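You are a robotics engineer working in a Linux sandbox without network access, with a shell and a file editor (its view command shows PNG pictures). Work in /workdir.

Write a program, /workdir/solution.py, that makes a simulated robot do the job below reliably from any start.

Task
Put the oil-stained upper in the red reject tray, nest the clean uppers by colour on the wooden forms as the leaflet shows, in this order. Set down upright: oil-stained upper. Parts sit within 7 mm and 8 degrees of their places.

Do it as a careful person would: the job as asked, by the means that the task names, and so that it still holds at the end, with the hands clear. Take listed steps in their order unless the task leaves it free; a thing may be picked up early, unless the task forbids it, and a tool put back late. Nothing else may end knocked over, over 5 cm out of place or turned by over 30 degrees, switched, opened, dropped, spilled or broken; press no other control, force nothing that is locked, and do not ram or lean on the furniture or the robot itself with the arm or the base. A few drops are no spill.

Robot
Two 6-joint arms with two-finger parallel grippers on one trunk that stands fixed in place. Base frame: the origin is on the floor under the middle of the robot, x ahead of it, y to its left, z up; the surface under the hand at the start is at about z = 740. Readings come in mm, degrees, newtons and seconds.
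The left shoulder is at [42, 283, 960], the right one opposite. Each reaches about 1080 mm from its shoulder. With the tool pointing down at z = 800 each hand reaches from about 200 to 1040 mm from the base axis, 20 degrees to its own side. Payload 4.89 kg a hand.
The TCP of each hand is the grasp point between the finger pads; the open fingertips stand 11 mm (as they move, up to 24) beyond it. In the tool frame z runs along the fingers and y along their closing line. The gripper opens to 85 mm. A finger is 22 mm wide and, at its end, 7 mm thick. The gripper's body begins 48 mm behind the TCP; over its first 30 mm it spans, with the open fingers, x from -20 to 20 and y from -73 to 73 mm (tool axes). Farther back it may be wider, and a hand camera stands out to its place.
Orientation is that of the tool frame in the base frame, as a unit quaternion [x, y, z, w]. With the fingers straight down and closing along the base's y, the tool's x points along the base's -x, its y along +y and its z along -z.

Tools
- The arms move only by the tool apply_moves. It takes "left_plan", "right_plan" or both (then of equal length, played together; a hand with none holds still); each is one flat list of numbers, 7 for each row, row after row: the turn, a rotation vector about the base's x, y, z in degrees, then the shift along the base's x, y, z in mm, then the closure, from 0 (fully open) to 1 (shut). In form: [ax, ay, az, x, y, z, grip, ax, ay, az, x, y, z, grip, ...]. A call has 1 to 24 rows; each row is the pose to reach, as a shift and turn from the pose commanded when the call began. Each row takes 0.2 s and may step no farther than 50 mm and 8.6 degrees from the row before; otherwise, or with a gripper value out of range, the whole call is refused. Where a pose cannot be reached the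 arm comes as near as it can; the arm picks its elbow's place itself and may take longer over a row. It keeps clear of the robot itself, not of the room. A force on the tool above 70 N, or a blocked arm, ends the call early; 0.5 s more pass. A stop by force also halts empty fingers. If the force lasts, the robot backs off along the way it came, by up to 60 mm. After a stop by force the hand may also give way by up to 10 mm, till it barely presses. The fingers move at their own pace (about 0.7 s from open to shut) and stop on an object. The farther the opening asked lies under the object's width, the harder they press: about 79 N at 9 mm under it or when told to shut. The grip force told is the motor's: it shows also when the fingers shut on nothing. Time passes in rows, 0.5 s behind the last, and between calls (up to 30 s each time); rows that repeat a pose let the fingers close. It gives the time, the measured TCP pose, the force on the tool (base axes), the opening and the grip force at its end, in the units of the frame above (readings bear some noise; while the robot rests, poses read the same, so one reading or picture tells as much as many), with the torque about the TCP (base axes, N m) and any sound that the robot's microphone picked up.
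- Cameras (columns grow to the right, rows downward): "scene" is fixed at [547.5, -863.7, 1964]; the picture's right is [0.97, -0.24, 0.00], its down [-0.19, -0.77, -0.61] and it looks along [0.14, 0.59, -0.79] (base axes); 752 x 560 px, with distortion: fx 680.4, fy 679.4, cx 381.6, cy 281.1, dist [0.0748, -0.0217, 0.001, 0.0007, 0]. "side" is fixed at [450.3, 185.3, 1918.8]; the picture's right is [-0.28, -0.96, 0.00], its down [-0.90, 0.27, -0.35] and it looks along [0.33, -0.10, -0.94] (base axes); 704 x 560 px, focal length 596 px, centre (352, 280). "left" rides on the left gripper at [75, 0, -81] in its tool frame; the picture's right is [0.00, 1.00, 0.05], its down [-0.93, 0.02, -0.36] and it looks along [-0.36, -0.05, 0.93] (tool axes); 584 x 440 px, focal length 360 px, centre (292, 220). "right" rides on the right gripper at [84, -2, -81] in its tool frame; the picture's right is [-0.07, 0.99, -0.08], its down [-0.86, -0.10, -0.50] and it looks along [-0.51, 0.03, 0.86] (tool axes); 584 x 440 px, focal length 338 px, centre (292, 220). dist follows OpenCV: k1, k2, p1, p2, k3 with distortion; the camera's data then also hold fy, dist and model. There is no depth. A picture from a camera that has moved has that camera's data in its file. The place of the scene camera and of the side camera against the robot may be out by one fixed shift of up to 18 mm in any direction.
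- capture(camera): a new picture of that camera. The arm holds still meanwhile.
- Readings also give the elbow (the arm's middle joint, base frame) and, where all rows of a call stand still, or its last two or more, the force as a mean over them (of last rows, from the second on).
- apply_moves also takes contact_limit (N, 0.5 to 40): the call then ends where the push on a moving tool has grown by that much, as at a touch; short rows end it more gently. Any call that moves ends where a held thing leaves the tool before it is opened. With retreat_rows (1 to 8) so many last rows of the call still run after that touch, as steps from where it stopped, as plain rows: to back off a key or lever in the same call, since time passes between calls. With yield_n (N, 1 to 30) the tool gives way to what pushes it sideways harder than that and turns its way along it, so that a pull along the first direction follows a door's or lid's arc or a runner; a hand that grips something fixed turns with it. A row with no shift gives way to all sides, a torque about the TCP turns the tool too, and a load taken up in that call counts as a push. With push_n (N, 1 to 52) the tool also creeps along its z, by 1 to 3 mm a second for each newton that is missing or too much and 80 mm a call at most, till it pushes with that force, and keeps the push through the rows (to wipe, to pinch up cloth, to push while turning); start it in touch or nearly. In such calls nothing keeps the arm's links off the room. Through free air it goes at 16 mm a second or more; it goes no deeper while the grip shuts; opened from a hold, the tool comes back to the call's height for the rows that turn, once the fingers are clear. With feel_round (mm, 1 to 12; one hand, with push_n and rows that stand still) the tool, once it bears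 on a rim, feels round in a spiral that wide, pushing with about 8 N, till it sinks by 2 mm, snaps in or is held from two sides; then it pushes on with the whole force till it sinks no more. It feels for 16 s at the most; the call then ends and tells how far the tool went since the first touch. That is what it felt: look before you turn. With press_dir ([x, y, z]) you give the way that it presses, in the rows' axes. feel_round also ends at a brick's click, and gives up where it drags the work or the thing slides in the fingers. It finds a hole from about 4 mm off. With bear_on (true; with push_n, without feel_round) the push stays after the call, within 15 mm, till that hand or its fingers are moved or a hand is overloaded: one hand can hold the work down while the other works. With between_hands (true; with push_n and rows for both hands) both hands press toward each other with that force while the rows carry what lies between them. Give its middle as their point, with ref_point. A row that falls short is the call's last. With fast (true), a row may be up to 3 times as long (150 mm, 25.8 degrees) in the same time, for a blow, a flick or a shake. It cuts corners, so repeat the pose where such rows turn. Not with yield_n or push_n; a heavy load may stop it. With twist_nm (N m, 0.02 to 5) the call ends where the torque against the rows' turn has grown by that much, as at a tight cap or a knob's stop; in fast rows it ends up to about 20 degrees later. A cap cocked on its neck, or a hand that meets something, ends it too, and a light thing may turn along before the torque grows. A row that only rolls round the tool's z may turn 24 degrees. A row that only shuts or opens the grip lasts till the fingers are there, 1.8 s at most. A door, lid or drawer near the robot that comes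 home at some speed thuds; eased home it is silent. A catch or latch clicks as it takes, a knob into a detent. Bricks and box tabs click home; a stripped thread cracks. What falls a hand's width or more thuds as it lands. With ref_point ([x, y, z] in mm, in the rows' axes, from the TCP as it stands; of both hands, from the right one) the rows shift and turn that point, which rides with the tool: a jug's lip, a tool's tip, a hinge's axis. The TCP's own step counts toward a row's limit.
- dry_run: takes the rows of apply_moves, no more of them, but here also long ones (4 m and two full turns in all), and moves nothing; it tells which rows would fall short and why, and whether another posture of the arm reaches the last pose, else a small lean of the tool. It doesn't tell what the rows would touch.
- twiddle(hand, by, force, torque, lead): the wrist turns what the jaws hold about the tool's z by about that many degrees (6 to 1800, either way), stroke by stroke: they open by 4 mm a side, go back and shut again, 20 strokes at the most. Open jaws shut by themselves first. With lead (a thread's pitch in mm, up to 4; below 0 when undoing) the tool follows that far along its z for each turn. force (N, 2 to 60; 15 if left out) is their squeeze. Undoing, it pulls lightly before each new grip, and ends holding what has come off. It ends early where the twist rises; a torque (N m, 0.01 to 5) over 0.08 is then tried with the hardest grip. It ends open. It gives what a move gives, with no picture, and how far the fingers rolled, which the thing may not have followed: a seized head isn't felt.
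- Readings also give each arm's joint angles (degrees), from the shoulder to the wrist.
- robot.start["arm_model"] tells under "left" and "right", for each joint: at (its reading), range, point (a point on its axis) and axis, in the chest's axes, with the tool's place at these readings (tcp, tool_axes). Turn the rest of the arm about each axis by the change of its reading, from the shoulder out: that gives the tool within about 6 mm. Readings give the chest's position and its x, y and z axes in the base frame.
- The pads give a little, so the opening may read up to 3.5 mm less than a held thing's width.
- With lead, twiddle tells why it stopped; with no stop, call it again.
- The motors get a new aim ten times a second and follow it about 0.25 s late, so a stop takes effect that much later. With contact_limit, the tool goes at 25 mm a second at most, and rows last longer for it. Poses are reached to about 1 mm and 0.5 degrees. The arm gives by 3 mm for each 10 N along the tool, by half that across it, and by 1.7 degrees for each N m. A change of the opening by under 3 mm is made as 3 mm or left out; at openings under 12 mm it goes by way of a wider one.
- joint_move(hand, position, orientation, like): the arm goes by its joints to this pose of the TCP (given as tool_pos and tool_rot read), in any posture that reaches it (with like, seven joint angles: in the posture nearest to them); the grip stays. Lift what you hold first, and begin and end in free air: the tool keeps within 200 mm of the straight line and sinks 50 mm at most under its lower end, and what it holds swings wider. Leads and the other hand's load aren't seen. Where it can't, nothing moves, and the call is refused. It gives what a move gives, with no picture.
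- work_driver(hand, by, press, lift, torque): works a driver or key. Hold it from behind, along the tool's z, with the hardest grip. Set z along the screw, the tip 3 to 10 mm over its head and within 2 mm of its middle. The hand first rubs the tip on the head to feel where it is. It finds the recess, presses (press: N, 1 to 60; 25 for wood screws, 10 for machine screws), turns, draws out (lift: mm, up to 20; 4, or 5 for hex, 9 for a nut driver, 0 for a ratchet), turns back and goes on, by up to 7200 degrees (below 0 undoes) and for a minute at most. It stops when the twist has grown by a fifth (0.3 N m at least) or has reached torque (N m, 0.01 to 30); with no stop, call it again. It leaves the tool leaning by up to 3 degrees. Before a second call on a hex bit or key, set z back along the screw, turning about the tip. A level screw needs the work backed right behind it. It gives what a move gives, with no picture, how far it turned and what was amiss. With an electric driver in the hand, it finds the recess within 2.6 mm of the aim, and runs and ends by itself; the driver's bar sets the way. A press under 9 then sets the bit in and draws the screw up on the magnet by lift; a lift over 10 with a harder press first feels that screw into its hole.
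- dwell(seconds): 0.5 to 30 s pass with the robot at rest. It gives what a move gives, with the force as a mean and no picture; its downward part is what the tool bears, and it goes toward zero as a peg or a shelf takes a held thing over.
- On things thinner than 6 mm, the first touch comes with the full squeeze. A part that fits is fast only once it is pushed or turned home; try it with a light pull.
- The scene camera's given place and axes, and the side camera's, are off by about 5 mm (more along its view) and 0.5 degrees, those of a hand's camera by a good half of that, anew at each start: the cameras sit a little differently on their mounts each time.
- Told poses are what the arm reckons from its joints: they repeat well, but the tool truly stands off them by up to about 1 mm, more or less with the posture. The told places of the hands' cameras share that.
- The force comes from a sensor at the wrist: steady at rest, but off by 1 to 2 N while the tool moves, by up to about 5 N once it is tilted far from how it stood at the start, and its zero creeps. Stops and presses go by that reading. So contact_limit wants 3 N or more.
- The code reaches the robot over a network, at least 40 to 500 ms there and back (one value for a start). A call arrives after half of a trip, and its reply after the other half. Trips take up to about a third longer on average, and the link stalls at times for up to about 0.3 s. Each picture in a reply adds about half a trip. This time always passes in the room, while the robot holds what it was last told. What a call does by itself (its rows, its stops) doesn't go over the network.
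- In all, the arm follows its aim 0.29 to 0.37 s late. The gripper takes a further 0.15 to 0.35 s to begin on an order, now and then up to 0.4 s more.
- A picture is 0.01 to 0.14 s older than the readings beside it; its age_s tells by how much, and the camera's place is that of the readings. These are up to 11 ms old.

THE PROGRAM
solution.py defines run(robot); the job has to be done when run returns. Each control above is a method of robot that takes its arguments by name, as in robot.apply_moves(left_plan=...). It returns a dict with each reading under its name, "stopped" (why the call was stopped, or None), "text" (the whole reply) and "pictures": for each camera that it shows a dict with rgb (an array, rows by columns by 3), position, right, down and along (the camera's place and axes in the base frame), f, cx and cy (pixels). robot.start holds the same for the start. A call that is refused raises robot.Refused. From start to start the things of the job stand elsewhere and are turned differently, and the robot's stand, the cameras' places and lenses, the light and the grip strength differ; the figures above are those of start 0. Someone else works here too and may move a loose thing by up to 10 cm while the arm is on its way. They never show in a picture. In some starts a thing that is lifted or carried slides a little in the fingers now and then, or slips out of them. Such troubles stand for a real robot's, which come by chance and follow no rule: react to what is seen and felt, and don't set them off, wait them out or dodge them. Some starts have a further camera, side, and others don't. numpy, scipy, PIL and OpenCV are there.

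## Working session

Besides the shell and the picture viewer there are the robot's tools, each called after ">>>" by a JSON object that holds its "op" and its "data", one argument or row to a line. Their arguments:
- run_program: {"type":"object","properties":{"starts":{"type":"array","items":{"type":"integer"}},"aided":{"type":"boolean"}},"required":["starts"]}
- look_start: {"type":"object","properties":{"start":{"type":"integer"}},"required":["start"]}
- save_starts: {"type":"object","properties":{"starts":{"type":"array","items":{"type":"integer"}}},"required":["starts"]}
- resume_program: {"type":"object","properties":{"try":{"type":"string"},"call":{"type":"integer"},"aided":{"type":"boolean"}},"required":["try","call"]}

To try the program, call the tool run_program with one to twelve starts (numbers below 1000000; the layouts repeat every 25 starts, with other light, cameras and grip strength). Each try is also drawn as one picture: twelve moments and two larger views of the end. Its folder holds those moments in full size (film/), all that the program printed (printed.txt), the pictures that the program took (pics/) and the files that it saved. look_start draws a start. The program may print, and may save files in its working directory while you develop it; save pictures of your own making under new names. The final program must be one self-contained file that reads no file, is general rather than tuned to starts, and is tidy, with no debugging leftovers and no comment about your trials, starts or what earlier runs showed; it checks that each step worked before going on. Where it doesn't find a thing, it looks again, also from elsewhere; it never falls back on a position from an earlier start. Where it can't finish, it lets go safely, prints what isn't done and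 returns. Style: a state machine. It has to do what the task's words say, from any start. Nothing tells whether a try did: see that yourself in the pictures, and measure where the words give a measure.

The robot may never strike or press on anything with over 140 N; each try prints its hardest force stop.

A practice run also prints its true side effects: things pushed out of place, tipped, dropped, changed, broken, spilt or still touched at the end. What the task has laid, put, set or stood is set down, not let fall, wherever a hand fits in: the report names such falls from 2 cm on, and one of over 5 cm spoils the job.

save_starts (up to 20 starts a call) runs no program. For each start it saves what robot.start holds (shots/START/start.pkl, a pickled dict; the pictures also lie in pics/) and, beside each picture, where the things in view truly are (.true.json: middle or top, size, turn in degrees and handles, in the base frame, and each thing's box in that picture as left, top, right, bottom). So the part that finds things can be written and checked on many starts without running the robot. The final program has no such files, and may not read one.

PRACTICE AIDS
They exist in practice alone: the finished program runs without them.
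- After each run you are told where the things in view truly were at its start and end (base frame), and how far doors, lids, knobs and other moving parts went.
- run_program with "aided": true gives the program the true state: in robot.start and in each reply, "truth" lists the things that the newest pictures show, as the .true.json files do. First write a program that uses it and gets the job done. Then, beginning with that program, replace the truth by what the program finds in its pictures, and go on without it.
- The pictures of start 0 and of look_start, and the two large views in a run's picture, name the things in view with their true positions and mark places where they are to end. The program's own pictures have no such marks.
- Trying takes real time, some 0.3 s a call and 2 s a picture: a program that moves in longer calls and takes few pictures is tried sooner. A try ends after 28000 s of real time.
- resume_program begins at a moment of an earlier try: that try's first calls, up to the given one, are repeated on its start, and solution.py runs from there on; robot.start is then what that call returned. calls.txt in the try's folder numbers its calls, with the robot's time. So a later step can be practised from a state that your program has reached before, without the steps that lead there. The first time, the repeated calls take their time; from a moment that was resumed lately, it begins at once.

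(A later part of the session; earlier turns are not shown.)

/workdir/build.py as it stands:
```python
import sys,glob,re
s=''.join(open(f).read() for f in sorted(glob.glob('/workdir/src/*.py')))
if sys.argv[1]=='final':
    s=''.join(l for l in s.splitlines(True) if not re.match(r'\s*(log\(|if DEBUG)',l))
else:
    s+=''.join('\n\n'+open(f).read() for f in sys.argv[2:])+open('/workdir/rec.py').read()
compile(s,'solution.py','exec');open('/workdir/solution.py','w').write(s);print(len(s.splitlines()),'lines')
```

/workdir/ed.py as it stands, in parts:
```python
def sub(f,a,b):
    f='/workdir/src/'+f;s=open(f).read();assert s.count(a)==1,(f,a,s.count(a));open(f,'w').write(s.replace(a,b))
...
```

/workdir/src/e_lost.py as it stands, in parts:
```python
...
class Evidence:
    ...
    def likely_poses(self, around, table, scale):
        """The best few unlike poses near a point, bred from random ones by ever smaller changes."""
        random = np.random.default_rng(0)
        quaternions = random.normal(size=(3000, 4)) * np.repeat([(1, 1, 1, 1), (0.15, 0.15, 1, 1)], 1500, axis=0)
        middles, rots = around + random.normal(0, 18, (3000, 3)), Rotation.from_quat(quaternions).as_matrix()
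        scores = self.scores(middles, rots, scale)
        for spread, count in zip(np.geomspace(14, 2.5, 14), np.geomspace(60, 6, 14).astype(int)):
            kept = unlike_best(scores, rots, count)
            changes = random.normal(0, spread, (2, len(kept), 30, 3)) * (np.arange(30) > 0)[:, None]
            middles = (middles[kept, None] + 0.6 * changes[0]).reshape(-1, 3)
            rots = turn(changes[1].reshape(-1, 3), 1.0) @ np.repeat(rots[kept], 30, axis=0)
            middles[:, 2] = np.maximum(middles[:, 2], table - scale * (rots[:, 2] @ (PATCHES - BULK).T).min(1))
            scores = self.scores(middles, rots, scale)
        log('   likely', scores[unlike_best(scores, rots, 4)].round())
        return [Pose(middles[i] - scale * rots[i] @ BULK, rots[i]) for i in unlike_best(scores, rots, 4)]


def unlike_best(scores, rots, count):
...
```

```bash
cd /workdir && cat src/d_fit.py src/e_find.py
```

```text
# ------------------------------------------------------------------------------------------------
# Fitting shapes to the edges in pictures
# ------------------------------------------------------------------------------------------------

@dataclass
class Edges:
    """Where the edges in one picture lie against the outline of one thing."""
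    gaps: np.ndarray        # from the outline out to the edge, in pixels or from close by in mm; NaN for none
    by_thing: np.ndarray    # the outline's change with the thing's shift, turn and scale
    by_mount: np.ndarray    # the same with the camera's shift and turn

    def weights(self, reach):
        return np.nan_to_num(1 / (1 + (self.gaps / (0.3 * reach)) ** 2))


def outline(thing, picture, hidden):
    """The visible points of a thing's outline, and the outward directions there in the picture."""
    parts = OUTLINES[thing.kind]
    contours = cv2.findContours(thing.silhouette(picture, parts), cv2.RETR_EXTERNAL, cv2.CHAIN_APPROX_NONE)[0]
    contour = max(contours, key=len, default=np.zeros((0, 1, 2)))[:, 0].astype(float)
    if len(contour) < 40:
        return np.zeros((0, 3)), np.zeros((0, 2))
    along = ndimage.gaussian_filter1d(contour, 3.0, axis=0, mode="wrap", order=1)
    along /= np.linalg.norm(along, axis=1, keepdims=True) + 1e-9
    step = max(3, len(contour) // 130)
    contour, along = contour[::step], along[::step]
    normals = along[:, ::-1] * (-1, 1)
    visible = picture.sees(contour + 4 * normals, hidden) & picture.sees(contour - 2 * normals, hidden)
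    contour, along, normals = contour[visible], along[visible], normals[visible]
    points = thing.place(np.vstack(parts))
    pixels = picture.project(points)
    near = cKDTree(pixels).query(contour, 10)[1]
    offsets = pixels[near] - contour[:, None]
    outward = np.einsum("nkd,nd->nk", offsets, normals) - 0.15 * np.abs(np.einsum("nkd,nd->nk", offsets, along))
    return points[near[np.arange(len(near)), outward.argmax(1)]], normals


def unlikeness(colours, kind):
    """A level that is low for the colours of a kind of thing and high for its surroundings."""
    red, green, blue = np.moveaxis(colours, -1, 0)
    return {"black": np.maximum(red, blue), "tray": blue, "board": red}.get(
        kind, np.maximum(blue, 1.3 * (red - 2 * green + blue) / (red + 0.12)))


def find_edges(thing, picture, hidden, reach):
    """Looks as far as reach to both sides of the outline for the step from thing to background."""
    points, normals = outline(thing, picture, hidden)
    if len(points) < 6:
        return None
    pixels = picture.project(points)
    steps = np.arange(-reach - 2, reach + 2.1, 0.5)
    zoom = max(1.0, picture.focal[0] / picture.camera.local(points)[:, 2].mean())
    lines = pixels[:, None] + zoom * steps[:, None] * normals[:, None]
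    levels = unlikeness(picture.read(picture.colour, lines, outside=np.nan), thing.kind)
    rises = np.nan_to_num((levels[:, 6:] - levels[:, :-6]) * (levels[:, :-6] < 0.55))
    rises = ndimage.gaussian_filter1d(rises, 1.0, axis=1) * picture.sees(lines[:, 3:-3], hidden)
    steps = steps[3:-3]
    best = (np.minimum(rises, 0.4) + 0.3 * rises - 0.12 * np.abs(steps) / reach).argmax(1)
    best = np.clip(best, 1, len(steps) - 2)
    before, peak, after = (rises[np.arange(len(best)), best + i] for i in (-1, 0, 1))
    gaps = steps[best] + np.clip(0.25 * (after - before) / np.maximum(2 * peak - before - after, 1e-4), -0.5, 0.5)
    gaps[(peak < 0.12) | (np.abs(gaps) > reach)] = np.nan
    slopes = np.stack([((picture.project(points + 0.1 * axis) - pixels) * normals).sum(1) * 10 / zoom
                       for axis in np.eye(3)], 1)
    arms, camera = points - thing.pose.pos, picture.camera
    by_thing = np.column_stack([slopes, np.radians(np.cross(arms, slopes)), (slopes * arms).sum(1) / thing.scale])
    by_mount = -np.hstack([slopes @ camera.rot, np.radians(np.cross(points - camera.pos, slopes)) @ camera.rot])
    return Edges(gaps, by_thing, by_mount)


def hidden_by(picture, things):
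    mask = picture.silhouette([thing.place(part) for thing in things for part in BODIES[thing.kind]])
    return (grow(mask, 2) | picture.fingers).astype(np.float32)


def confusion(thing, others, picture):
    """Where in a picture the edges of a thing cannot be told: behind others, or before like colours."""
    before, behind, own = [], [], thing.silhouette(picture) > 0
    for other in others:
        beneath = other.kind in ("board", "tray") or np.hypot(*(other.pose.pos - thing.pose.pos)[:2]) < 35
        nearer = picture.camera.distance(other.pose) < picture.camera.distance(thing.pose)
        if thing.kind in ("board", "tray") or nearer and not beneath:
            before.append(other)
        elif other.kind in ("black", "board") or TONES[other.kind] == TONES[thing.kind]:
            behind += map(other.place, (OUTLINES if thing.kind == "black" else BODIES)[other.kind])
    toe_band = ndimage.binary_opening(own & ~(thing.silhouette(picture, OUTLINES[thing.kind]) > 0))
    alike = grow(picture.silhouette(behind), 2) & ~grow(own, 1) & ~grow(toe_band, 5)
    return np.maximum(hidden_by(picture, before), alike)


def nudge(thing, change):
    thing.pose = Pose(thing.pose.pos + change[:3], turn(change[3:6], 1.0) @ thing.pose.rot)
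    thing.scale += change[6]


@dataclass
class Match:
    """How well a fitted outline lies on edges: the share that does, of so many points in view."""
    share: float
    points: int


STANDING = (300, 300, 0.01, 0.01, 0.01, 300, 1e-5)
ANY_SIZE = (300, 300, 2.0, 0.01, 0.01, 300, 0.02)
SEATED = (20, 20, 20, 5, 5, 20, 1e-5)
FALLEN = (30, 30, 30, 30, 30, 30, 1e-5)
WIDE, NEAR = (16, 16, 12, 8, 8, 5, 3), (8, 8, 5, 3)


def fit(thing, pictures, masks, freedom=STANDING, reaches=WIDE):
    """Moves a thing onto its edges. freedom tells how far its shift, turn and scale may be off."""
    stiffness = np.diag(1 / np.square(np.asarray(freedom, float)))
    moved, found = np.zeros(7), []
    for reach in reaches:
        found = [find_edges(thing, picture, mask, reach) for picture, mask in zip(pictures, masks)]
        found = [edges for edges in found if edges]
        matrix, pull = stiffness + np.diag([0.05] * 6 + [500]), -stiffness @ moved
        for edges in found:
            weighted = 0.25 * edges.by_thing.T * edges.weights(reach)
            matrix, pull = matrix + weighted @ edges.by_thing, pull + weighted @ np.nan_to_num(edges.gaps)
        change = np.linalg.solve(matrix, pull)
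        nudge(thing, change)
        moved += change
    gaps = np.concatenate([np.abs(edges.gaps) for edges in found] + [[]])
    return Match(float(np.mean(gaps < 2.0)) if len(gaps) else 0.0, len(gaps))


def calibrate(things, pictures, mounts):
    """Fits all standing things at once, with the table's height and the cameras' mounts.

    The board and the clean uppers share one size. Returns the table's height.
    """
    count = 14 + 4 * len(things)
    for reach in (8, 6, 4, 3, 3):
        matrix = np.diag([1e-3, 1.0] + [1 / 3.0 ** 2] * 3 + [1 / 0.3 ** 2] * 3 + [1 / 3.0 ** 2] * 3
                         + [1 / 0.3 ** 2] * 3 + [0.01, 0.01, 0.01, 100.0] * len(things))
        pull = np.zeros(count)
        pull[2:14] = -np.diag(matrix)[2:14] * np.concatenate([mounts[hand] for hand in HANDS])
        columns = []
        for index, thing in enumerate(things):
            own = 14 + 4 * index
            columns.append([own, own + 1, 0, own + 2, own + 3 if thing.home == "tray" else 1])
        for picture in pictures:
            masks = [grow(thing.silhouette(picture), 2) for thing in things]
            cover = np.sum(masks, axis=0) + picture.fingers
            first = 2 + 6 * HANDS.index(picture.hand)
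            for thing, mask, own in zip(things, masks, columns):
                edges = mask.any() and find_edges(thing, picture, (cover > mask).astype(np.float32), reach)
                if edges:
                    rows = np.hstack([edges.by_thing[:, [0, 1, 2, 5, 6]], edges.by_mount])
                    weighted, where = 0.1 * rows.T * edges.weights(reach), own + list(range(first, first + 6))
                    matrix[np.ix_(where, where)] += weighted @ rows
                    pull[where] += weighted @ np.nan_to_num(edges.gaps)
        change = np.linalg.solve(matrix, pull)
        for thing, own in zip(things, columns):
            nudge(thing, np.insert(change[own], 3, (0, 0)))
        for index, hand in enumerate(HANDS):
            mounts[hand] += change[2 + 6 * index:8 + 6 * index]
        for picture in pictures:
            picture.update_camera()
    return things[0].pose.pos[2]


# ------------------------------------------------------------------------------------------------
# Finding things anywhere on the table
# ------------------------------------------------------------------------------------------------

CELL = 6.0
GRID = np.stack(np.meshgrid(np.arange(270, 1320, CELL), np.arange(-900, 840, CELL), indexing="ij"), -1)
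EVERYWHERE = np.ones(GRID.shape[:2], bool)


def cell_of(points):
    index = np.round((np.asarray(points)[..., :2] - GRID[0, 0]) / CELL).astype(int)
    return tuple(np.moveaxis(np.clip(index, 0, np.array(GRID.shape[:2]) - 1), -1, 0))


def cells_around(point, radius):
    return np.linalg.norm(GRID - point[:2], axis=-1) < radius


def votes(pictures, colours, points):
    """For each point, in how many pictures it is in view and in how many it has one of the colours."""
    views, hits = np.zeros((2,) + points.shape[:-1], np.float32)
    for picture in pictures:
        pixels = picture.project(points)
        seen = picture.sees(pixels)
        views += seen
        hits += seen * picture.read(np.any([picture.layer(name) for name in colours], axis=0), pixels)
    return views, hits


def level(height):
    return np.dstack([GRID, np.full(GRID.shape[:2], height)])


def colour_share(pictures, colours, points):
    views, hits = votes(pictures, colours, points)
    return hits / np.maximum(views, 1)


def filled(pictures, colours, points):
    """Near 1 where every picture shows one of the colours, so that no view passes through."""
    views, hits = votes(pictures, colours, points)
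    return np.where(views > 0, 0.2 ** (views - hits), 0.2).astype(np.float32)


def footprint(pose, xs, ys):
    local = pose.local(level(pose.pos[2]))
    return (local[..., 0] > xs[0]) & (local[..., 0] < xs[1]) & (local[..., 1] > ys[0]) & (local[..., 1] < ys[1])


def template_scores(probes, yaws):
    """The score of a template at every yaw and cell; a probe is a map, points on it and a weight."""
    scores = np.zeros((len(yaws),) + GRID.shape[:2], np.float32)
    for image, points, weight in probes:
        size = int(np.linalg.norm(points, axis=1).max() / CELL) + 1
        for score, yaw in zip(scores, yaws):
            kernel = np.zeros((2 * size + 1,) * 2, np.float32)
            cells = np.round(points @ turn_z(yaw)[:2, :2].T / CELL).astype(int) + size
            np.add.at(kernel, tuple(cells.T), weight / len(points))
            score += cv2.filter2D(image, -1, kernel, borderType=cv2.BORDER_CONSTANT)
    return scores


def best_pose(probes, yaws, table, least, region=True):
    scores = template_scores(probes, yaws) * region
    yaw, row, column = np.unravel_index(scores.argmax(), scores.shape)
    log('score', scores.max())
    return Pose.flat(*GRID[row, column], table, yaws[yaw]) if scores.max() > least else None


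def find_board(pictures, table):
    dark, warm = (colour_share(pictures, [name], level(table + BOARD_TOP)) for name in ("dark", "warm"))
    pad = lattice((-50, 86), (-104, -12))
    probes = [(dark, pad[np.hypot((pad[:, 0] - 3) / 60, (pad[:, 1] + 59) / 40) > 1], 1.0),
              (dark, lattice((-90, 90), (0, 112)), -0.5),
              (warm, lattice((-92, 92), (0, 114)), 1.0),
              (warm, lattice((-30, 35), (-78, -38)), 0.5),
              (warm + dark, np.vstack([lattice((x, x + 12), (-110, 110)) for x in (-120, 108)]), -0.7)]
    pose = best_pose(probes, np.arange(-180, 180, 4), table, 1.3)
    return pose and Thing("board", pose, NOMINAL_SCALE)


def find_forms(pictures, board):
    """The two forms by colour. Their heels point to the lettered end of the board."""
    ends = [np.insert(lattice((x - 10, x + 10), (-95, -22), 2.0), 2, BOARD_TOP, axis=1) for x in (-74, 74)]
    letters = [colour_share(pictures, ["table"], board.place(end)).mean() for end in ends]
    toes = 1 if letters[0] > letters[1] else -1
    return {colour: Thing("form", Pose(board.place((toes * SEAT_AHEAD, side, BOARD_TOP)),
                                       turn_z(board.pose.yaw + 90 * (1 - toes))), board.scale)
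            for colour, side in PAD_CENTRES.items()}


def find_tray(pictures, table):
    red = colour_share(pictures, ["red"], level(table + TRAY_HEIGHT / 2))
    probes = [(red, lattice((-108, 108), (-66, 66)), 1.0), (red, rectangle(TRAY_HALF + 22, 0)[:, :2], -1.0)]
    pose = best_pose(probes, np.arange(-90, 90, 4), table, 0.5)
    return pose and Thing("tray", pose, NOMINAL_SCALE)


def find_leaflet(pictures, table, board):
    """The leaflet's stand behind the board, found by the two rows of dark figures on its sheet."""
    probes = []
    for slope, figures, gaps in ((68, (142, 45, -45, -125, -160), (185, 94, 0, -90, -192)),
                                 (190, (142, 45, -45, -140), (188, 94, 0, -93, -188))):
        x, _, z = slope * LEAFLET_SLOPE
        printed = filled(pictures, ["dark", "warm"], level(table + z))
        probes += [(printed, np.vstack([lattice((x - 6, x + 6), (y - 12, y + 12)) for y in figures]), 1.0),
                   (printed, np.vstack([lattice((x - 20, x + 20), (y - 3, y + 3)) for y in gaps]), -1.0)]
    yaw = (board.pose.yaw + 90) % 180 - 90
    behind = footprint(Pose(board.pose.pos, turn_z(yaw)), (100, 350), (-200, 200))
    return best_pose(probes, [yaw], table, 0.4, behind)


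def colour_of(pose, scale, pictures):
    vamp = pose.apply(scale * upper_skin(np.arange(16, 60, 6)[:, None], np.arange(-180, 180, 15)))
    return max(("black", "dark"), ("brown", "warm"), key=lambda pair: votes(pictures, pair[1:], vamp)[1].sum())[0]


def upper_candidates(pictures, table, scale, region):
    """Places in the region where something shaped like a standing upper is, each with likely yaws."""
    angles, probes = np.arange(-180, 180, 10), []
    for height in (12, 30, 50, 72):
        image = filled(pictures, ["dark", "warm"], level(table + scale * height))
        ring = scale * upper_skin(height, angles)[:, :2]
        middle = ring.mean(0)
        outward = (ring - middle) / np.linalg.norm(ring - middle, axis=1, keepdims=True)
        probes += [(image, np.vstack([middle + share * (ring - middle) for share in (0.3, 0.6, 0.75, 0.9)]), 0.25),
                   (image, np.vstack([ring + gap * outward for gap in (10, 16, 24)]), -0.2)]
    yaws = np.arange(-180, 180, 10)
    scores = template_scores(probes, yaws)
    best, found = scores.max(0) * region, []
    while best.max() > 0.3 and len(found) < 20:
        row, column = np.unravel_index(best.argmax(), best.shape)
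        log('cand', GRID[row, column], best.max())
        near = scores[:, max(row - 3, 0):row + 4, max(column - 3, 0):column + 4].max(axis=(1, 2))
        peaks = np.flatnonzero(near == ndimage.maximum_filter1d(near, 7, mode="wrap"))
        found.append([Pose.flat(*GRID[row, column], table, yaws[i]) for i in peaks[np.argsort(-near[peaks])][:3]])
        best[np.linalg.norm(found[-1][0].local(level(table))[..., :2] / (105, 80), axis=-1) < 1] = 0
    return found


def find_uppers(pictures, table, scale, region, others, least_share):
    """The standing uppers in a region of the table that are not among the others."""
    candidates = upper_candidates(pictures, table, scale, region)
    uppers = [Thing(colour_of(poses[0], scale, pictures), poses[0], scale) for poses in candidates]
    for upper, poses in zip(list(uppers), candidates):
        uppers.remove(upper)
        views = [picture for picture in pictures if upper.silhouette(picture).any()]
        masks = [hidden_by(picture, uppers + others) for picture in views]
        trials = [Thing(upper.kind, pose, scale) for pose in poses]
        matches = [fit(trial, views, masks, ANY_SIZE) for trial in trials]
        match, trial = max(zip(matches, trials), key=lambda pair: pair[0].share)
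        log(upper.kind, trial.pose.pos, round(trial.pose.yaw), [(round(m.share, 2), m.points) for m in matches])
        if match.share > least_share and match.points > 40:
            uppers.append(upper.at(trial.pose.stood_at(table)))
    return uppers


def stain_share(upper, pictures, others):
    """The share of an upper's plain leather that looks soaked."""
    heights, angles = np.meshgrid(np.arange(14.0, 45, 2), np.arange(-180.0, 180, 4))
    plain = (heights < 29) | (np.abs(angles) < 45)
    heights, angles = heights[plain], angles[plain]
    skin = upper_skin(heights, angles)
    normals = np.cross(upper_skin(heights, angles + 1) - skin, upper_skin(heights + 1, angles) - skin)
    normals = normals / np.linalg.norm(normals, axis=1, keepdims=True) @ upper.pose.rot.T
    points, views, soaked = upper.place(skin), np.zeros(len(skin)), np.zeros(len(skin))
    for picture in pictures:
        rays, pixels = picture.camera.pos - points, picture.project(points)
        facing = (rays * normals).sum(1) > 0.3 * np.linalg.norm(rays, axis=1)
        neck = picture.silhouette([upper.place(part) for part in BODIES[upper.kind][7:]])
        nearer = [thing for thing in others
                  if picture.camera.distance(thing.pose) < picture.camera.distance(upper.pose) + 40]
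        seen = facing & picture.sees(pixels, np.maximum(hidden_by(picture, nearer), grow(neck, 2)))
        if seen.sum() > 60:
            colours = picture.read(picture.colour, pixels)
            warmth = colours[:, 0] - colours[:, 2]
            views += seen
            soaked += seen & (warmth < 0.45 * np.percentile(warmth[seen], 70)) & (colours[:, 2] < 0.5)
    return np.mean(soaked > 0.6 * views)
```

```bash
cd /workdir && cat src/a_kin.py src/b_pic.py src/c_shape.py; cat rec.py dv.py lg.sh ev.py
```

```text
"""Reject the oil-stained shoe upper, then nest the clean ones by colour on their forms.

Lengths are in mm and angles in degrees, in the robot's base frame, unless a name says otherwise.
"""
from dataclasses import dataclass, replace
from functools import lru_cache
from itertools import product

import cv2
import numpy as np
from scipy import ndimage
from scipy.interpolate import CubicSpline, RectBivariateSpline
from scipy.spatial import cKDTree
from scipy.spatial.transform import Rotation

# ------------------------------------------------------------------------------------------------
# Poses and the arms' kinematics
# ------------------------------------------------------------------------------------------------

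HANDS = ("left", "right")
SIDE = {"left": 1.0, "right": -1.0}
UP = np.array([0.0, 0.0, 1.0])
POINTING_DOWN = np.diag([-1.0, 1.0, -1.0])

SHOULDER = np.array([60.0, -420.0, 960.0])      # of the right arm; the left is its mirror image
UPPER_ARM, FOREARM, WRIST_OFFSET, WRIST_LINK, TOOL_LENGTH = 425.0, 392.0, 134.0, 100.0, 242.0
JOINT_LOW = np.array([-100.0, -35.0, 9.0, 15.0, 30.0, -170.0])
JOINT_HIGH = np.array([100.0, 105.0, 148.0, 215.0, 150.0, 170.0])


def turn(axis, degrees):
    return Rotation.from_rotvec(np.asarray(axis, float) * degrees, degrees=True).as_matrix()


def turn_z(degrees):
    c, s = np.cos(np.radians(degrees)), np.sin(np.radians(degrees))
    return np.array([[c, -s, 0.0], [s, c, 0.0], [0.0, 0.0, 1.0]])


def wrap(degrees):
    return (degrees + 180.0) % 360.0 - 180.0


def angle_between(rot_a, rot_b):
    return np.degrees(np.arccos(np.clip((np.sum(rot_a * rot_b) - 1) / 2, -1, 1)))


def tool_rot(yaw, lean=0.0):
    """Fingers down, camera looking along yaw; with lean the fingers point that way too."""
    return turn_z(yaw) @ turn((0, -1, 0), lean) @ POINTING_DOWN


@dataclass(frozen=True, eq=False)
class Pose:
    pos: np.ndarray
    rot: np.ndarray

    @staticmethod
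    def flat(x, y, z, yaw):
        return Pose(np.array([x, y, z], float), turn_z(yaw))

    def __matmul__(self, other):
        return Pose(self.pos + self.rot @ other.pos, self.rot @ other.rot)

    def inverse(self):
        return Pose(-self.rot.T @ self.pos, self.rot.T)

    def apply(self, points):
        return np.asarray(points) @ self.rot.T + self.pos

    def local(self, points):
        return (np.asarray(points) - self.pos) @ self.rot

    def shifted(self, shift):
        return Pose(self.pos + shift, self.rot)

    def raised(self, height):
        return self.shifted(height * UP)

    def stood_at(self, height):
        return Pose.flat(*self.pos[:2], height, self.yaw)

    def toward(self, other, share):
        vector = Rotation.from_matrix(other.rot @ self.rot.T).as_rotvec()
        return Pose(self.pos + share * (other.pos - self.pos),
                    Rotation.from_rotvec(share * vector).as_matrix() @ self.rot)

    def distance(self, other):
        return np.linalg.norm(self.pos - other.pos)

    def is_near(self, other, distance, angle):
        return self.distance(other) <= distance and angle_between(self.rot, other.rot) <= angle

    @property
    def yaw(self):
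        return np.degrees(np.arctan2(self.rot[1, 0], self.rot[0, 0]))

    @property
    def tilt(self):
        return np.degrees(np.arccos(np.clip(self.rot[2, 2], -1, 1)))


def mirror(hand):
    return np.array([1.0, -SIDE[hand], 1.0])


def shoulder(hand):
    return SHOULDER * mirror(hand)


def solve_joints(hand, tool, slack=0.0):
    """The six joint angles for a tool pose with the elbow up, or None if out of reach."""
    flip = mirror(hand)
    along, across = tool.rot[:, 2] * flip, tool.rot[:, 0] * flip
    wrist = tool.pos * flip - TOOL_LENGTH * along - SHOULDER
    radius = np.hypot(wrist[0], wrist[1])
    if radius < 1.5 * WRIST_OFFSET:
        return None
    swing = np.arctan2(wrist[1], wrist[0]) - np.arcsin(WRIST_OFFSET / radius)
    out = np.array([np.cos(swing), np.sin(swing), 0.0])
    bend = np.arccos(np.clip(along[1] * out[0] - along[0] * out[1], -1, 1))
    pitch = np.arctan2(-along @ out, -along[2])
    link = out * np.cos(pitch) - UP * np.sin(pitch)
    reach, rise = (wrist - WRIST_LINK * link) @ out, (wrist - WRIST_LINK * link)[2]
    cosine = (reach ** 2 + rise ** 2 - UPPER_ARM ** 2 - FOREARM ** 2) / (2 * UPPER_ARM * FOREARM)
    if abs(cosine) >= 1:
        return None
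    elbow = np.arccos(cosine)
    lift = np.arctan2(reach, rise) - np.arctan2(FOREARM * np.sin(elbow), UPPER_ARM + FOREARM * cosine)
    roll = np.arctan2(np.linalg.det([across, link, along]), -link @ across)
    joints = np.degrees([swing, lift, elbow, lift + elbow - pitch, bend, roll])
    return joints if np.all((joints > JOINT_LOW - slack) & (joints < JOINT_HIGH + slack)) else None


def arm_chain(hand, joints):
    """The tool pose and the arm's corner points, from the elbow to the last wrist joint."""
    swing, lift, elbow, wrist, bend, roll = np.radians(joints)
    out = np.array([np.cos(swing), np.sin(swing), 0.0])
    inward = np.array([-out[1], out[0], 0.0])
    pitch = lift + elbow - wrist
    link = out * np.cos(pitch) - UP * np.sin(pitch)
    along = inward * np.cos(bend) - (UP * np.cos(pitch) + out * np.sin(pitch)) * np.sin(bend)
    across = -link * np.cos(roll) - np.cross(along, link) * np.sin(roll)
    corners = [SHOULDER + UPPER_ARM * (out * np.sin(lift) + UP * np.cos(lift))]
    corners.append(corners[-1] + FOREARM * (out * np.sin(lift + elbow) + UP * np.cos(lift + elbow)))
    corners.append(corners[-1] + WRIST_OFFSET * inward)
    corners.append(corners[-1] + WRIST_LINK * link)
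    flip = mirror(hand)
    along, across, corners = along * flip, across * flip, np.array(corners) * flip
    rot = np.column_stack([across, np.cross(along, across), along])
    return Pose(corners[-1] + TOOL_LENGTH * along, rot), corners


def box_corners(xs, ys, zs):
    return np.array([(x, y, z) for x in xs for y in ys for z in zs], float)


def finger_tip(opening):
    return 13.0 + 11.0 * np.sqrt(max(0.0, 1 - (opening / 85.5) ** 2))


def gripper_boxes(opening):
    """The fingers, their links and the gripper's body as boxes in the tool frame."""
    half, tip = opening / 2, finger_tip(opening)
    boxes = [box_corners((-39, 39), (-46, 46), (-120, -62))]
    for side in (-1, 1):
        boxes.append(box_corners((-13, 13), (side * (half - 2), side * (half + 11)), (tip - 44, tip)))
        boxes.append(box_corners((-16, 16), (side * (half + 2), side * (half + 22)), (tip - 60, tip - 18)))
        boxes.append(np.vstack([
            box_corners((-22, 22), (side * (half - 3), side * (half + 26)), (tip - 44,)),
            box_corners((-22, 22), (side * 4, side * (half / 2 + 54)), (-66,))]))
    return boxes


# ------------------------------------------------------------------------------------------------
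# Pictures
# ------------------------------------------------------------------------------------------------

def fill_hull(mask, pixels):
    hull = cv2.convexHull(np.round(np.clip(pixels, -9000, 9000) * 16).astype(np.int32))
    cv2.fillConvexPoly(mask, hull, 1, shift=4)


def grow(mask, pixels):
    kernel = cv2.getStructuringElement(cv2.MORPH_ELLIPSE, (2 * pixels + 1,) * 2)
    return cv2.dilate(mask.astype(np.uint8), kernel) > 0


class Picture:
    """A hand camera's picture, with colours taken relative to the grey table top.

    mount is the camera's shared, estimated error on its bracket: a shift and a turn in its own axes.
    """

    def __init__(self, data, hand, tool, opening, mount):
        self.hand, self.tool, self.mount = hand, tool, mount
        left, _, right = np.linalg.svd(np.column_stack([data["right"], data["down"], data["along"]]))
        self.told = Pose(np.array(data["position"], float), left @ right)
        self.focal = np.array([data["f"], data.get("fy", data["f"])])
        self.centre = np.array([data["cx"], data["cy"]]) - 0.5
        self.distortion = np.asarray(data.get("dist", ()), float)
        self.update_camera()
        rgb = cv2.GaussianBlur(np.asarray(data["rgb"], np.float32), (0, 0), 0.7)
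        self.shape = rgb.shape[:2]
        self.fingers = grow(self.silhouette([tool.apply(b) for b in gripper_boxes(opening)]), 3)
        self.colour = rgb / self._table_colour(rgb)

    def update_camera(self):
        self.camera = self.told @ Pose(self.mount[:3], turn(self.mount[3:], 1.0))

    def _table_colour(self, rgb):
        pixels = rgb[::3, ::3][~self.fingers[::3, ::3]]
        level = pixels.max(1)
        pale = (pixels.min(1) > 0.76 * level) & (level > 60)
        if pale.sum() < 200:
            return np.full(3, 170, np.float32)
        return np.median(pixels[pale & (level > 0.6 * np.percentile(level[pale], 90))], axis=0)

    def project(self, points):
        local = self.camera.local(points)
        plane = local[..., :2] / np.maximum(local[..., 2:], 5.0)
        if self.distortion.any():
            k1, k2, p1, p2, k3 = self.distortion
            x, y = np.clip(plane[..., 0], -1.3, 1.3), np.clip(plane[..., 1], -1.3, 1.3)
            r2 = x * x + y * y
            radial = r2 * (k1 + r2 * (k2 + r2 * k3))
            plane = plane + np.stack([x * radial + 2 * p1 * x * y + p2 * (r2 + 2 * x * x),
                                      y * radial + 2 * p2 * x * y + p1 * (r2 + 2 * y * y)], -1)
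        return plane * self.focal + self.centre

    def silhouette(self, convex_parts):
        mask = np.zeros(self.shape, np.uint8)
        for part in convex_parts:
            if self.camera.local(part)[:, 2].max() > 20:
                fill_hull(mask, self.project(part))
        return mask

    @staticmethod
    def read(image, pixels, outside=0.0):
        """An image's values at any array of pixel positions."""
        shape = pixels.shape[:-1]
        flat = pixels.reshape(-1, 2).astype(np.float32)
        flat = np.pad(flat, ((0, -len(flat) % 512 + 512 * (len(flat) == 0)), (0, 0))).reshape(-1, 512, 2)
        values = cv2.remap(image.astype(np.float32, copy=False), flat, None, cv2.INTER_LINEAR,
                           borderMode=cv2.BORDER_CONSTANT, borderValue=(outside,) * 4)
        return values.reshape((-1,) + image.shape[2:])[:int(np.prod(shape))].reshape(shape + image.shape[2:])

    def sees(self, pixels, hidden=None):
        hidden = self.fingers if hidden is None else hidden
        return self.read(hidden, pixels, outside=1.0) < 0.01

    def layer(self, name):
        """The mask of one class of colours."""
        red, green, blue = np.moveaxis(self.colour, -1, 0)
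        if name == "dark":
            return np.maximum(red, blue) < 0.36
        if name == "warm":
            return (blue < 0.72 * red - 0.04) & (green - blue > 0.25 * (red - blue)) & (green < 1.05 * red)
        if name == "red":
            return (green < 0.6 * red) & (red > 0.4) & (green - blue < 0.25 * (red - blue))
        if name == "table":
            return (np.abs(red - green) < 0.1 * green) & (np.abs(blue - green) < 0.13 * green) & (green > 0.45)
        raise ValueError(name)


# ------------------------------------------------------------------------------------------------
# The things and their shapes, at nominal size; each frame lies on the floor of its thing
# ------------------------------------------------------------------------------------------------

# An upper, toe toward +x, as rings from the bottom rim to the neck; the radii start at the toe.
RING_HEIGHTS = (0, 8, 16, 24, 32, 40, 48, 56, 66, 76, 84)
RING_CENTRES = (0, -3.6, -7.2, -11.2, -15.6, -20, -25, -30, -31.4, -32.9, -34)
RING_RADII = 0.1 * np.array([
    [732, 681, 581, 516, 492, 471, 464, 504, 584, 678, 730, 696, 602, 526, 480, 459, 475, 510, 566, 681],
    [664, 618, 534, 481, 459, 438, 437, 477, 549, 633, 682, 654, 573, 504, 457, 430, 435, 460, 510, 613],
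    [595, 547, 474, 435, 413, 395, 399, 444, 512, 587, 633, 607, 533, 467, 422, 392, 390, 408, 454, 546],
    [528, 474, 406, 374, 355, 344, 356, 401, 467, 539, 585, 556, 486, 424, 379, 349, 344, 358, 399, 482],
    [457, 398, 334, 309, 296, 294, 314, 358, 419, 487, 531, 503, 438, 381, 338, 309, 302, 312, 348, 419],
    [367, 319, 274, 258, 252, 257, 281, 322, 376, 431, 463, 447, 396, 345, 305, 279, 271, 278, 301, 348],
    [297, 265, 238, 227, 224, 233, 255, 287, 330, 372, 395, 388, 350, 309, 278, 256, 246, 248, 261, 289],
    [246, 234, 226, 217, 213, 219, 235, 256, 285, 314, 328, 327, 304, 277, 257, 243, 234, 231, 233, 244],
    [232, 222, 215, 204, 198, 203, 213, 229, 254, 281, 294, 293, 273, 252, 236, 225, 220, 219, 222, 230],
    [215, 207, 200, 189, 184, 187, 195, 208, 227, 250, 263, 262, 246, 229, 216, 209, 206, 206, 210, 215],
    [206, 198, 188, 177, 173, 175, 181, 191, 205, 224, 239, 238, 226, 212, 202, 197, 194, 196, 201, 206],
])
RADIUS_AT = RectBivariateSpline(RING_HEIGHTS, np.arange(-360, 720, 18), np.tile(RING_RADII, 3))
CENTRE_AT = CubicSpline(RING_HEIGHTS, RING_CENTRES)
NECK = np.array([-35.5, -1.0, 72.0])
NECK_WIDTH = 51.0
NECK_TAPER = 0.42       # the neck's loss of width with height
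UPPER_HEIGHT = 97.0
# As in the leaflet, each upper of a pile sits so much higher and hangs so much more toe down than the last.
NEST_RISE, NEST_FAN = 12.8, 2.4
NOMINAL_SCALE = 1.04

# The board is made to the uppers' size. It bears two pads, the black one toward -y, and a form on each.
BOARD_HALF = np.array([92.5, 114.5])
BOARD_TOP = 11.5
PAD_HALF = np.array([86.5, 51.0])
PAD_CENTRES = {"black": -57.6, "brown": 57.6}
SEAT_AHEAD = 4.0

# The tray is made to the reject's size.
TRAY_HALF = np.array([105.5, 66.5])
TRAY_HEIGHT = 28.0
TRAY_FLOOR = 4.0

# The leaflet's stand, its front edge on the y axis and its back toward +x.
LEAFLET_HALF_WIDTH = 195.0
LEAFLET_SLOPE = np.array([0.5, 0.0, 0.866])
LEAFLET_LENGTH = 285.0


def upper_skin(heights, angles):
    heights, angles = np.broadcast_arrays(np.asarray(heights, float), angles)
    radii, cos, sin = RADIUS_AT.ev(heights, angles), np.cos(np.radians(angles)), np.sin(np.radians(angles))
    wave = (-5.5 + 0.8 * cos + 5.8 * cos ** 2) * (heights / 84) ** 5
    return np.stack([CENTRE_AT(heights) + radii * cos, radii * sin, heights + wave], -1)


def upper_slices(toe_band):
    """An upper as convex slices and two tabs, without the lowest toe_band mm at the toe."""
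    angles = np.arange(-180, 180, 5.0)
    lowest = toe_band * np.clip(1 - ((angles - 3) / 85) ** 2, 0, 1)
    rings = upper_skin(lowest + (84 - lowest) * np.linspace(0, 1, 22)[:, None], angles)
    tabs = [np.array([(foot + (tip - foot) * share, y + middle, 82 + 14.7 * share)
                      for share in np.linspace(0, 1, 6) for y in (-4, 0, 4)])
            for foot, tip, middle in ((-57.6, -54.6, -1.5), (-12.0, -15.2, 0.0))]
    return [rings[i:i + 3 - (i == 20)].reshape(-1, 3) for i in range(0, 21, 2)] + tabs


def as_reject(points):
    """From a clean upper to the reject, which is cut for the other foot."""
    return points @ np.array([[1.0, -0.008, 0.0], [-0.033, -1.0, 0.0], [0.019, 0.0, 1.0]]) + (-3.2, 0.5, 0.0)


def nested(layers, scale):
    """The pose of an upper in the frame of the one so many layers below it."""
    fan = turn((0, 1, 0), NEST_FAN * layers)
    return Pose(scale * (NECK - fan @ NECK + NEST_RISE * layers * UP), fan)


def lattice(xs, ys, step=5.0):
    axes = [np.linspace(low, high, 1 + int(round((high - low) / step))) for low, high in (xs, ys)]
    return np.stack(np.meshgrid(*axes), -1).reshape(-1, 2)


def rectangle(half, height, centre=(0.0, 0.0), corner=1.0):
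    """The edge of a level rectangle with round corners, as closely spaced points."""
    bends = [np.column_stack([np.cos(a), np.sin(a)]) for a in np.radians(
        np.linspace(0, 90, 5) + 90 * np.arange(4)[:, None])]
    signs = ((1, 1), (-1, 1), (-1, -1), (1, -1))
    loop = np.vstack([(np.asarray(half) - corner) * sign + corner * bend for sign, bend in zip(signs, bends)])
    loop = np.vstack([loop, loop[:1]])
    run = np.append(0, np.cumsum(np.linalg.norm(np.diff(loop, axis=0), axis=1)))
    steps = np.arange(0, run[-1], 2.5)
    return np.column_stack([np.interp(steps, run, loop[:, 0]) + centre[0],
                            np.interp(steps, run, loop[:, 1]) + centre[1], np.full(len(steps), height)])


def form_slices():
    """A form, in the frame of the first upper that sits on it."""
    rings = upper_skin(np.linspace(24, 62, 7)[:, None], np.arange(-180, 180, 10.0)) * (0.96, 0.96, 1.0)
    rings[0, :, 2] = 0.0
    return [rings[i:i + 2].reshape(-1, 3) for i in range(6)]


LEAFLET_SHEET = lattice((0, LEAFLET_LENGTH), (-LEAFLET_HALF_WIDTH, LEAFLET_HALF_WIDTH), 10.0) @ np.array(
    [LEAFLET_SLOPE, (0, 1, 0)])
TONES = {"black": "dark", "tray": "red", "brown": "warm", "reject": "warm", "form": "warm", "board": "warm"}
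BODIES = {"black": upper_slices(0.0), "brown": upper_slices(0.0), "reject": list(map(as_reject, upper_slices(0.0))),
          "tray": [np.vstack([rectangle(TRAY_HALF - 1, 0.0, corner=7), rectangle(TRAY_HALF, TRAY_HEIGHT, corner=7)])],
          "board": [np.vstack([rectangle(BOARD_HALF, 0.0), rectangle(BOARD_HALF, BOARD_TOP)])], "form": form_slices()}
# The part of each thing that stands out against the table.
OUTLINES = {**BODIES, "brown": upper_slices(10.8), "reject": list(map(as_reject, upper_slices(10.8))),
            "board": [rectangle(PAD_HALF, BOARD_TOP, (0.0, PAD_CENTRES["black"]), 3.0)]}


@dataclass(eq=False)
class Thing:
    kind: str
    pose: Pose
    scale: float

    @property
    def home(self):
        return "tray" if self.kind == "reject" else self.kind

    @property
    def neck(self):
        return self.place(as_reject(NECK) if self.kind == "reject" else NECK)

    @property
    def middle(self):
        return self.place(UP * UPPER_HEIGHT / 2)

    def at(self, pose):
        return replace(self, pose=pose)

    def place(self, points):
        return self.pose.apply(np.asarray(points) * self.scale)

    def silhouette(self, picture, parts=None):
        return picture.silhouette([self.place(part) for part in parts or BODIES[self.kind]])




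# ---- development only: records every call ----
import pickle as _pickle, time as _time, traceback as _tb
DEBUG = True
np.set_printoptions(linewidth=200, suppress=True, precision=2)
def log(*a):
    with open('log.txt', 'a') as f: print(*a, file=f)
def fmt(p): return '%s %s' % (p.pos.round(1), Rotation.from_matrix(p.rot).as_rotvec(degrees=True).round(1))
def describe(t):
    if t is None: return log('   no plan')
    g = t.grasp.tool; h = round(heading(g)); v = turn_z(-h) @ g.rot[:, 2]; lean = (round(np.degrees(np.arctan2(v[0], -v[2]))), round(np.linalg.norm(g.pos)), "pinch" * t.grasp.pinch)
    log('   plan', t.upper.home, t.upper.pose.pos.round(), round(t.upper.pose.yaw), round(t.upper.pose.tilt), t.hand, h, lean, '->', t.place, t.target.pos.round(), round(t.target.yaw), round(t.target.tilt))
SNAPS = []
def _plain(x):
    if isinstance(x, Pose): return ('Pose', x.pos.copy(), x.rot.copy())
    if isinstance(x, Thing): return ('Thing', x.kind, _plain(x.pose), x.scale, False)
    if isinstance(x, list): return [_plain(v) for v in x]
    if isinstance(x, dict): return {k: _plain(v) for k, v in x.items()}
    return x
def snapshot(job):
    import sys
    t = job.transfer
    SNAPS.append(dict(n=len(REC.calls) - 1, state=sys._getframe(1).f_code.co_name, scene=job.scene and _plain(vars(job.scene)), load=_plain(job.load), trouble=list(job.doubts),
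                      mounts={h: m.copy() for h, m in job.arms.mounts.items()}, transfer=t and dict(upper=_plain(t.upper), hand=t.hand, grasp=_plain(t.grasp.tool), target=_plain(t.target), place=t.place)))
class _Rec:
    def __init__(s, robot):
        s.r = robot; s.start = robot.start; s.Refused = robot.Refused; s.calls = [('start', {}, s._strip(robot.start))]; s.jpg = {}
    @staticmethod
    def _strip(r):
        r = dict(r); r['pictures'] = {k: {a: b for a, b in v.items() if a != 'rgb'} for k, v in r.get('pictures', {}).items()}; return r
    def __getattr__(s, name):
        def call(**kw):
            r = getattr(s.r, name)(**kw); s.calls.append((name, kw, s._strip(r)))
            if name == 'capture': s.jpg[len(s.calls) - 1] = cv2.imencode('.jpg', np.asarray(r['pictures'][kw['camera']]['rgb'])[..., ::-1], [cv2.IMWRITE_JPEG_QUALITY, 97, cv2.IMWRITE_JPEG_SAMPLING_FACTOR, cv2.IMWRITE_JPEG_SAMPLING_FACTOR_444])[1]
            if r.get('stopped') and 'as much as was asked' not in r['stopped']: log('   #%d stopped:' % (len(s.calls) - 1), r['stopped'][:110])
            return r
        return call
_run = run
def run(robot):
    global REC
    REC = _Rec(robot); t0 = _time.time()
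    try: _run(REC)
    except BaseException: log(_tb.format_exc()); raise
    finally:
        log('real %.0f s, cpu %.0f s, calls %d, pictures %d' % (_time.time() - t0, _time.process_time(), len(REC.calls), len(REC.jpg)))
        _pickle.dump(dict(calls=REC.calls, jpg=REC.jpg, snaps=SNAPS), open('rec.pkl', 'wb'))
import glob,pickle,numpy as np,cv2,json
from mont import mont
DEBUG=False
for f in sorted(glob.glob('/workdir/src/*.py')): exec(compile(open(f).read(),f,'exec'),globals())
import tr
def load(n,run='012'):
    P=pickle.load(open(f'runs/{run}_start{n}/pics.pkl','rb'));mounts={h:np.zeros(6) for h in HANDS};out=[]
    for p in P:
        h=p['cam']
        if h in HANDS:
            r=p['read'];out.append(Picture(p['pic'],h,Pose(np.array(r[h+'_tool_pos']),Rotation.from_quat(r[h+'_tool_rot']).as_matrix()),r[h+'_grip_width'],mounts[h]));out[-1].rgb=p['pic']['rgb'];out[-1].tag=p['tag'];out[-1].truth=p['truth']
    return out
SETS=[100,101,102,103,104,105,106,107,108,109,110,121]
def true_things(T):
    out=[]
    for t in T:
        if 'upper' in t['name']:
            out.append(Thing('black' if 'black' in t['name'] else 'brown',Pose.flat(*t['centre'][:2],t['foot_top_z'][0],t['yaw']),t['size'][0]/149,'oil' in t['name']))
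    return out
def draw(p,things,rgb=None):
    im=np.array(p.rgb if rgb is None else rgb).copy()
    for t in things:
        for parts,col in((BODIES[t.kind],(0,200,255)),(OUTLINES.get(t.kind),(255,0,255) if t.kind=='reject' else (0,255,0))):
            cv2.drawContours(im,cv2.findContours(t.silhouette(p,parts),cv2.RETR_EXTERNAL,cv2.CHAIN_APPROX_NONE)[0],-1,col,1)
    return im
np.set_printoptions(linewidth=200,suppress=True,precision=2)
def loadcal(n):
    c=pickle.load(open('/tmp/cal.pkl','rb'))[n];P=load(n)
    for p in P:p.mount[:]=c['M'][p.hand];p.update_camera()
    return P,c['z'],[Thing(k,Pose.flat(*p,y),s,st) for k,p,y,s,st in c['U']],Pose.flat(*c['b'][0],c['b'][1])
import os
from PIL import Image
def log(*a):
    if VERB: print('  ',*a)
VERB=False
def calls(d): return pickle.load(open(f'{d}/calls.pkl','rb'))
def pngs(d): return sorted((f for f in glob.glob(f'{d}/pics/*.png') if int(os.path.basename(f).split('_')[0])>0),key=lambda f:int(os.path.basename(f).split('_')[0]))
def load2(d,mounts=None):
    mounts=mounts or {h:np.zeros(6) for h in HANDS};out=[];F=pngs(d)
    for i,(name,kw,r) in enumerate(calls(d)):
        if 'left_tool_pos' in r: rd=r
        if name=='capture' and kw['camera'] in HANDS:
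            h=kw['camera'];data=dict(r['pictures'][h]);data['rgb']=np.array(Image.open(F[len(out)]).convert('RGB'))
            p=Picture(data,h,Pose(np.array(rd[h+'_tool_pos']),Rotation.from_quat(rd[h+'_tool_rot']).as_matrix()),rd[h+'_grip_width'],mounts[h]);p.rgb=data['rgb'];p.n=i;out.append(p)
    return out,mounts
NEW=[111,112,113,114,115,116,117,118,119,120,122,123]
def anyload(n):
    if n in NEW:return load2(f'runs/013_start{n}')
    P=load(n);return P,{'left':P[0].mount,'right':P[5].mount}
def _un(x):
    if isinstance(x,tuple) and x and isinstance(x[0],str) and x[0]=='Pose': return Pose(x[1],x[2])
    if isinstance(x,tuple) and x and isinstance(x[0],str) and x[0]=='Thing': return Thing('reject' if x[4] else x[1],_un(x[2]),x[3])
    if isinstance(x,list): return [_un(v) for v in x]
    if isinstance(x,dict): return {k:_un(v) for k,v in x.items()}
    return x
def fmt(p): return '%s %s' % (p.pos.round(1), Rotation.from_matrix(p.rot).as_rotvec(degrees=True).round(1))
class Run:
    def __init__(s,name):
        s.d=name if os.path.isdir(str(name)) else sorted(glob.glob(f'/workdir/runs/*_start{name}'))[-1]
        r=pickle.load(open(s.d+'/rec.pkl','rb'));s.calls=r['calls'];s.jpg=r['jpg'];s.snaps=r['snaps']
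    def snap(s,i):
        x=_un(s.snaps[i])
        if x['scene']: S=Scene(0);vars(S).update(x['scene']);x['scene']=S
        return x
    def reading(s,n):
        while 'left_tool_pos' not in s.calls[n][2]: n-=1
        return s.calls[n][2]
    def tool(s,n,h):
        rd=s.reading(n);return Pose(np.array(rd[h+'_tool_pos']),Rotation.from_quat(rd[h+'_tool_rot']).as_matrix())
    def pic(s,n,mounts=None):
        mounts=mounts or s.snaps[0]['mounts'];name,kw,r=s.calls[n];h=kw['camera'];data=dict(r['pictures'][h]);data['rgb']=cv2.imdecode(s.jpg[n],1)[...,::-1].copy()
        p=Picture(data,h,s.tool(n,h),s.reading(n)[h+'_grip_width'],mounts[h]);p.rgb=data['rgb'];p.n=n;p.truth=r.get('truth');return p
    def pics(s,a,b,mounts=None): return [s.pic(n,mounts) for n in s.jpg if a<=n<=b]
#!/bin/bash
# compact log: lg.sh RUNDIR [tail]
grep -v -E '^(cand|brown \[|black \[|score|board)|^   (loose|stains|tray M|likely|strongest|costs \[\])|choose$|grasp$|carry$|set_down$|approach$' runs/$1/log.txt | awk '!/fallen/ || ($0 ~ /share=0\.[4-9]/ && $0 !~ /True/)' | sed -E 's/Match\(share=([01]\.[0-9]{1,2})[0-9]*, points=([0-9]+)\)/\1\/\2/; s/ +/ /g' | tail -${2:-40}
from dv import *
import sys
def truths(R,a=0,b=10**9):
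    return [(n,c[2]['truth']) for n,c in enumerate(R.calls) if a<=n<=b and c[0] in('capture','start') and c[2].get('truth')]
if __name__=='__main__':
  for d in sorted(glob.glob(f'runs/{sys.argv[1]}*')):
    R=Run(d);L=open(d+'/log.txt').read();S=R.snap(-1)['scene']
    print(d[5:],L.splitlines()[-1],'| setbacks:',[l.split('SETBACK ')[1].split('[')[0].strip() for l in L.splitlines() if 'SETBACK' in l])
    for c,f in S.forms.items():
        for n,T in truths(R)[::-1]:
            U=[t for t in T if 'upper' in t['name'] and np.hypot(*(f.pose.pos-t['centre'])[:2])<40]
            if U: print('   ',c,n,' | '.join('%s y%d t%s'%(f.pose.local(t['centre']).round().astype(int),wrap(t['yaw']-f.pose.yaw),t['tilt']) for t in sorted(U,key=lambda t:t['centre'][2])));break
```

```bash
cd /workdir && cat ed.py && python - <<'E'
from ed import *
sub('e_lost',"for i in unlike_best(scores, rots, 4)]","for i in unlike_best(scores, rots, 6)]")
E
python build.py dev && time python mock.py 3 2>&1 | tail -8
```

```text
def sub(f,a,b):
    f='/workdir/src/'+f;s=open(f).read();assert s.count(a)==1,(f,a,s.count(a));open(f,'w').write(s.replace(a,b))
def between(f,a,b,new):
    f='/workdir/src/'+f;s=open(f).read();assert s.count(a)==1,(f,a,s.count(a));i=s.index(a);j=len(s) if b is None else s.index(b,i+1);open(f,'w').write(s[:i]+new+s[j:])
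1868 lines
  File "/workdir/mock.py", line 51, in play
    m=Mock(run,hook);d=f'/tmp/mock{os.getpid()}';os.makedirs(d,exist_ok=True);os.chdir(d)
  File "/workdir/mock.py", line 8, in __init__
    R=dv.Run(run);s.S=R.snap(0)['scene'];s.hook=hook or (lambda *a:None);s.t=0;s.held={}
  File "/workdir/dv.py", line 59, in __init__
    s.d=name if os.path.isdir(str(name)) else sorted(glob.glob(f'/workdir/runs/*_start{name}'))[-1]
                                              ~~~~~~~~~~~~~~~~~~~~~~~~~~~~~~~~~~~~~~~~~~~~~~~~~^^^^
IndexError: list index out of rangeTraceback (most recent call last):
  File "<stdin>", line 2, in <module>
  File "/workdir/ed.py", line 2, in sub
    f='/workdir/src/'+f;s=open(f).read();assert s.count(a)==1,(f,a,s.count(a));open(f,'w').write(s.replace(a,b))
                          ~~~~^^^
FileNotFoundError: [Errno 2] No such file or directory: '/workdir/src/e_lost'

real	0m0.495s
user	0m0.586s
sys	0m0.075s
```

```bash
cd /workdir && python - <<'E'
from ed import *
sub('e_lost.py',"for i in unlike_best(scores, rots, 4)]","for i in unlike_best(scores, rots, 6)]")
E
python build.py dev && time python mock.py 304 2>&1 | tail -8
```

```text
1868 lines
The upper is not seen where it was set down.
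The upper is not seen where it was set down.
The upper is not seen where it was set down.
The upper is not seen where it was set down.
The upper is not seen where it was set down.
The upper is not seen where it was set down.
Done: the oil-stained upper stands in the reject tray and the clean uppers are nested by colour.
/tmp/mock3346/log.txt
real	0m50.525s
user	0m51.950s
sys	0m1.397s
```

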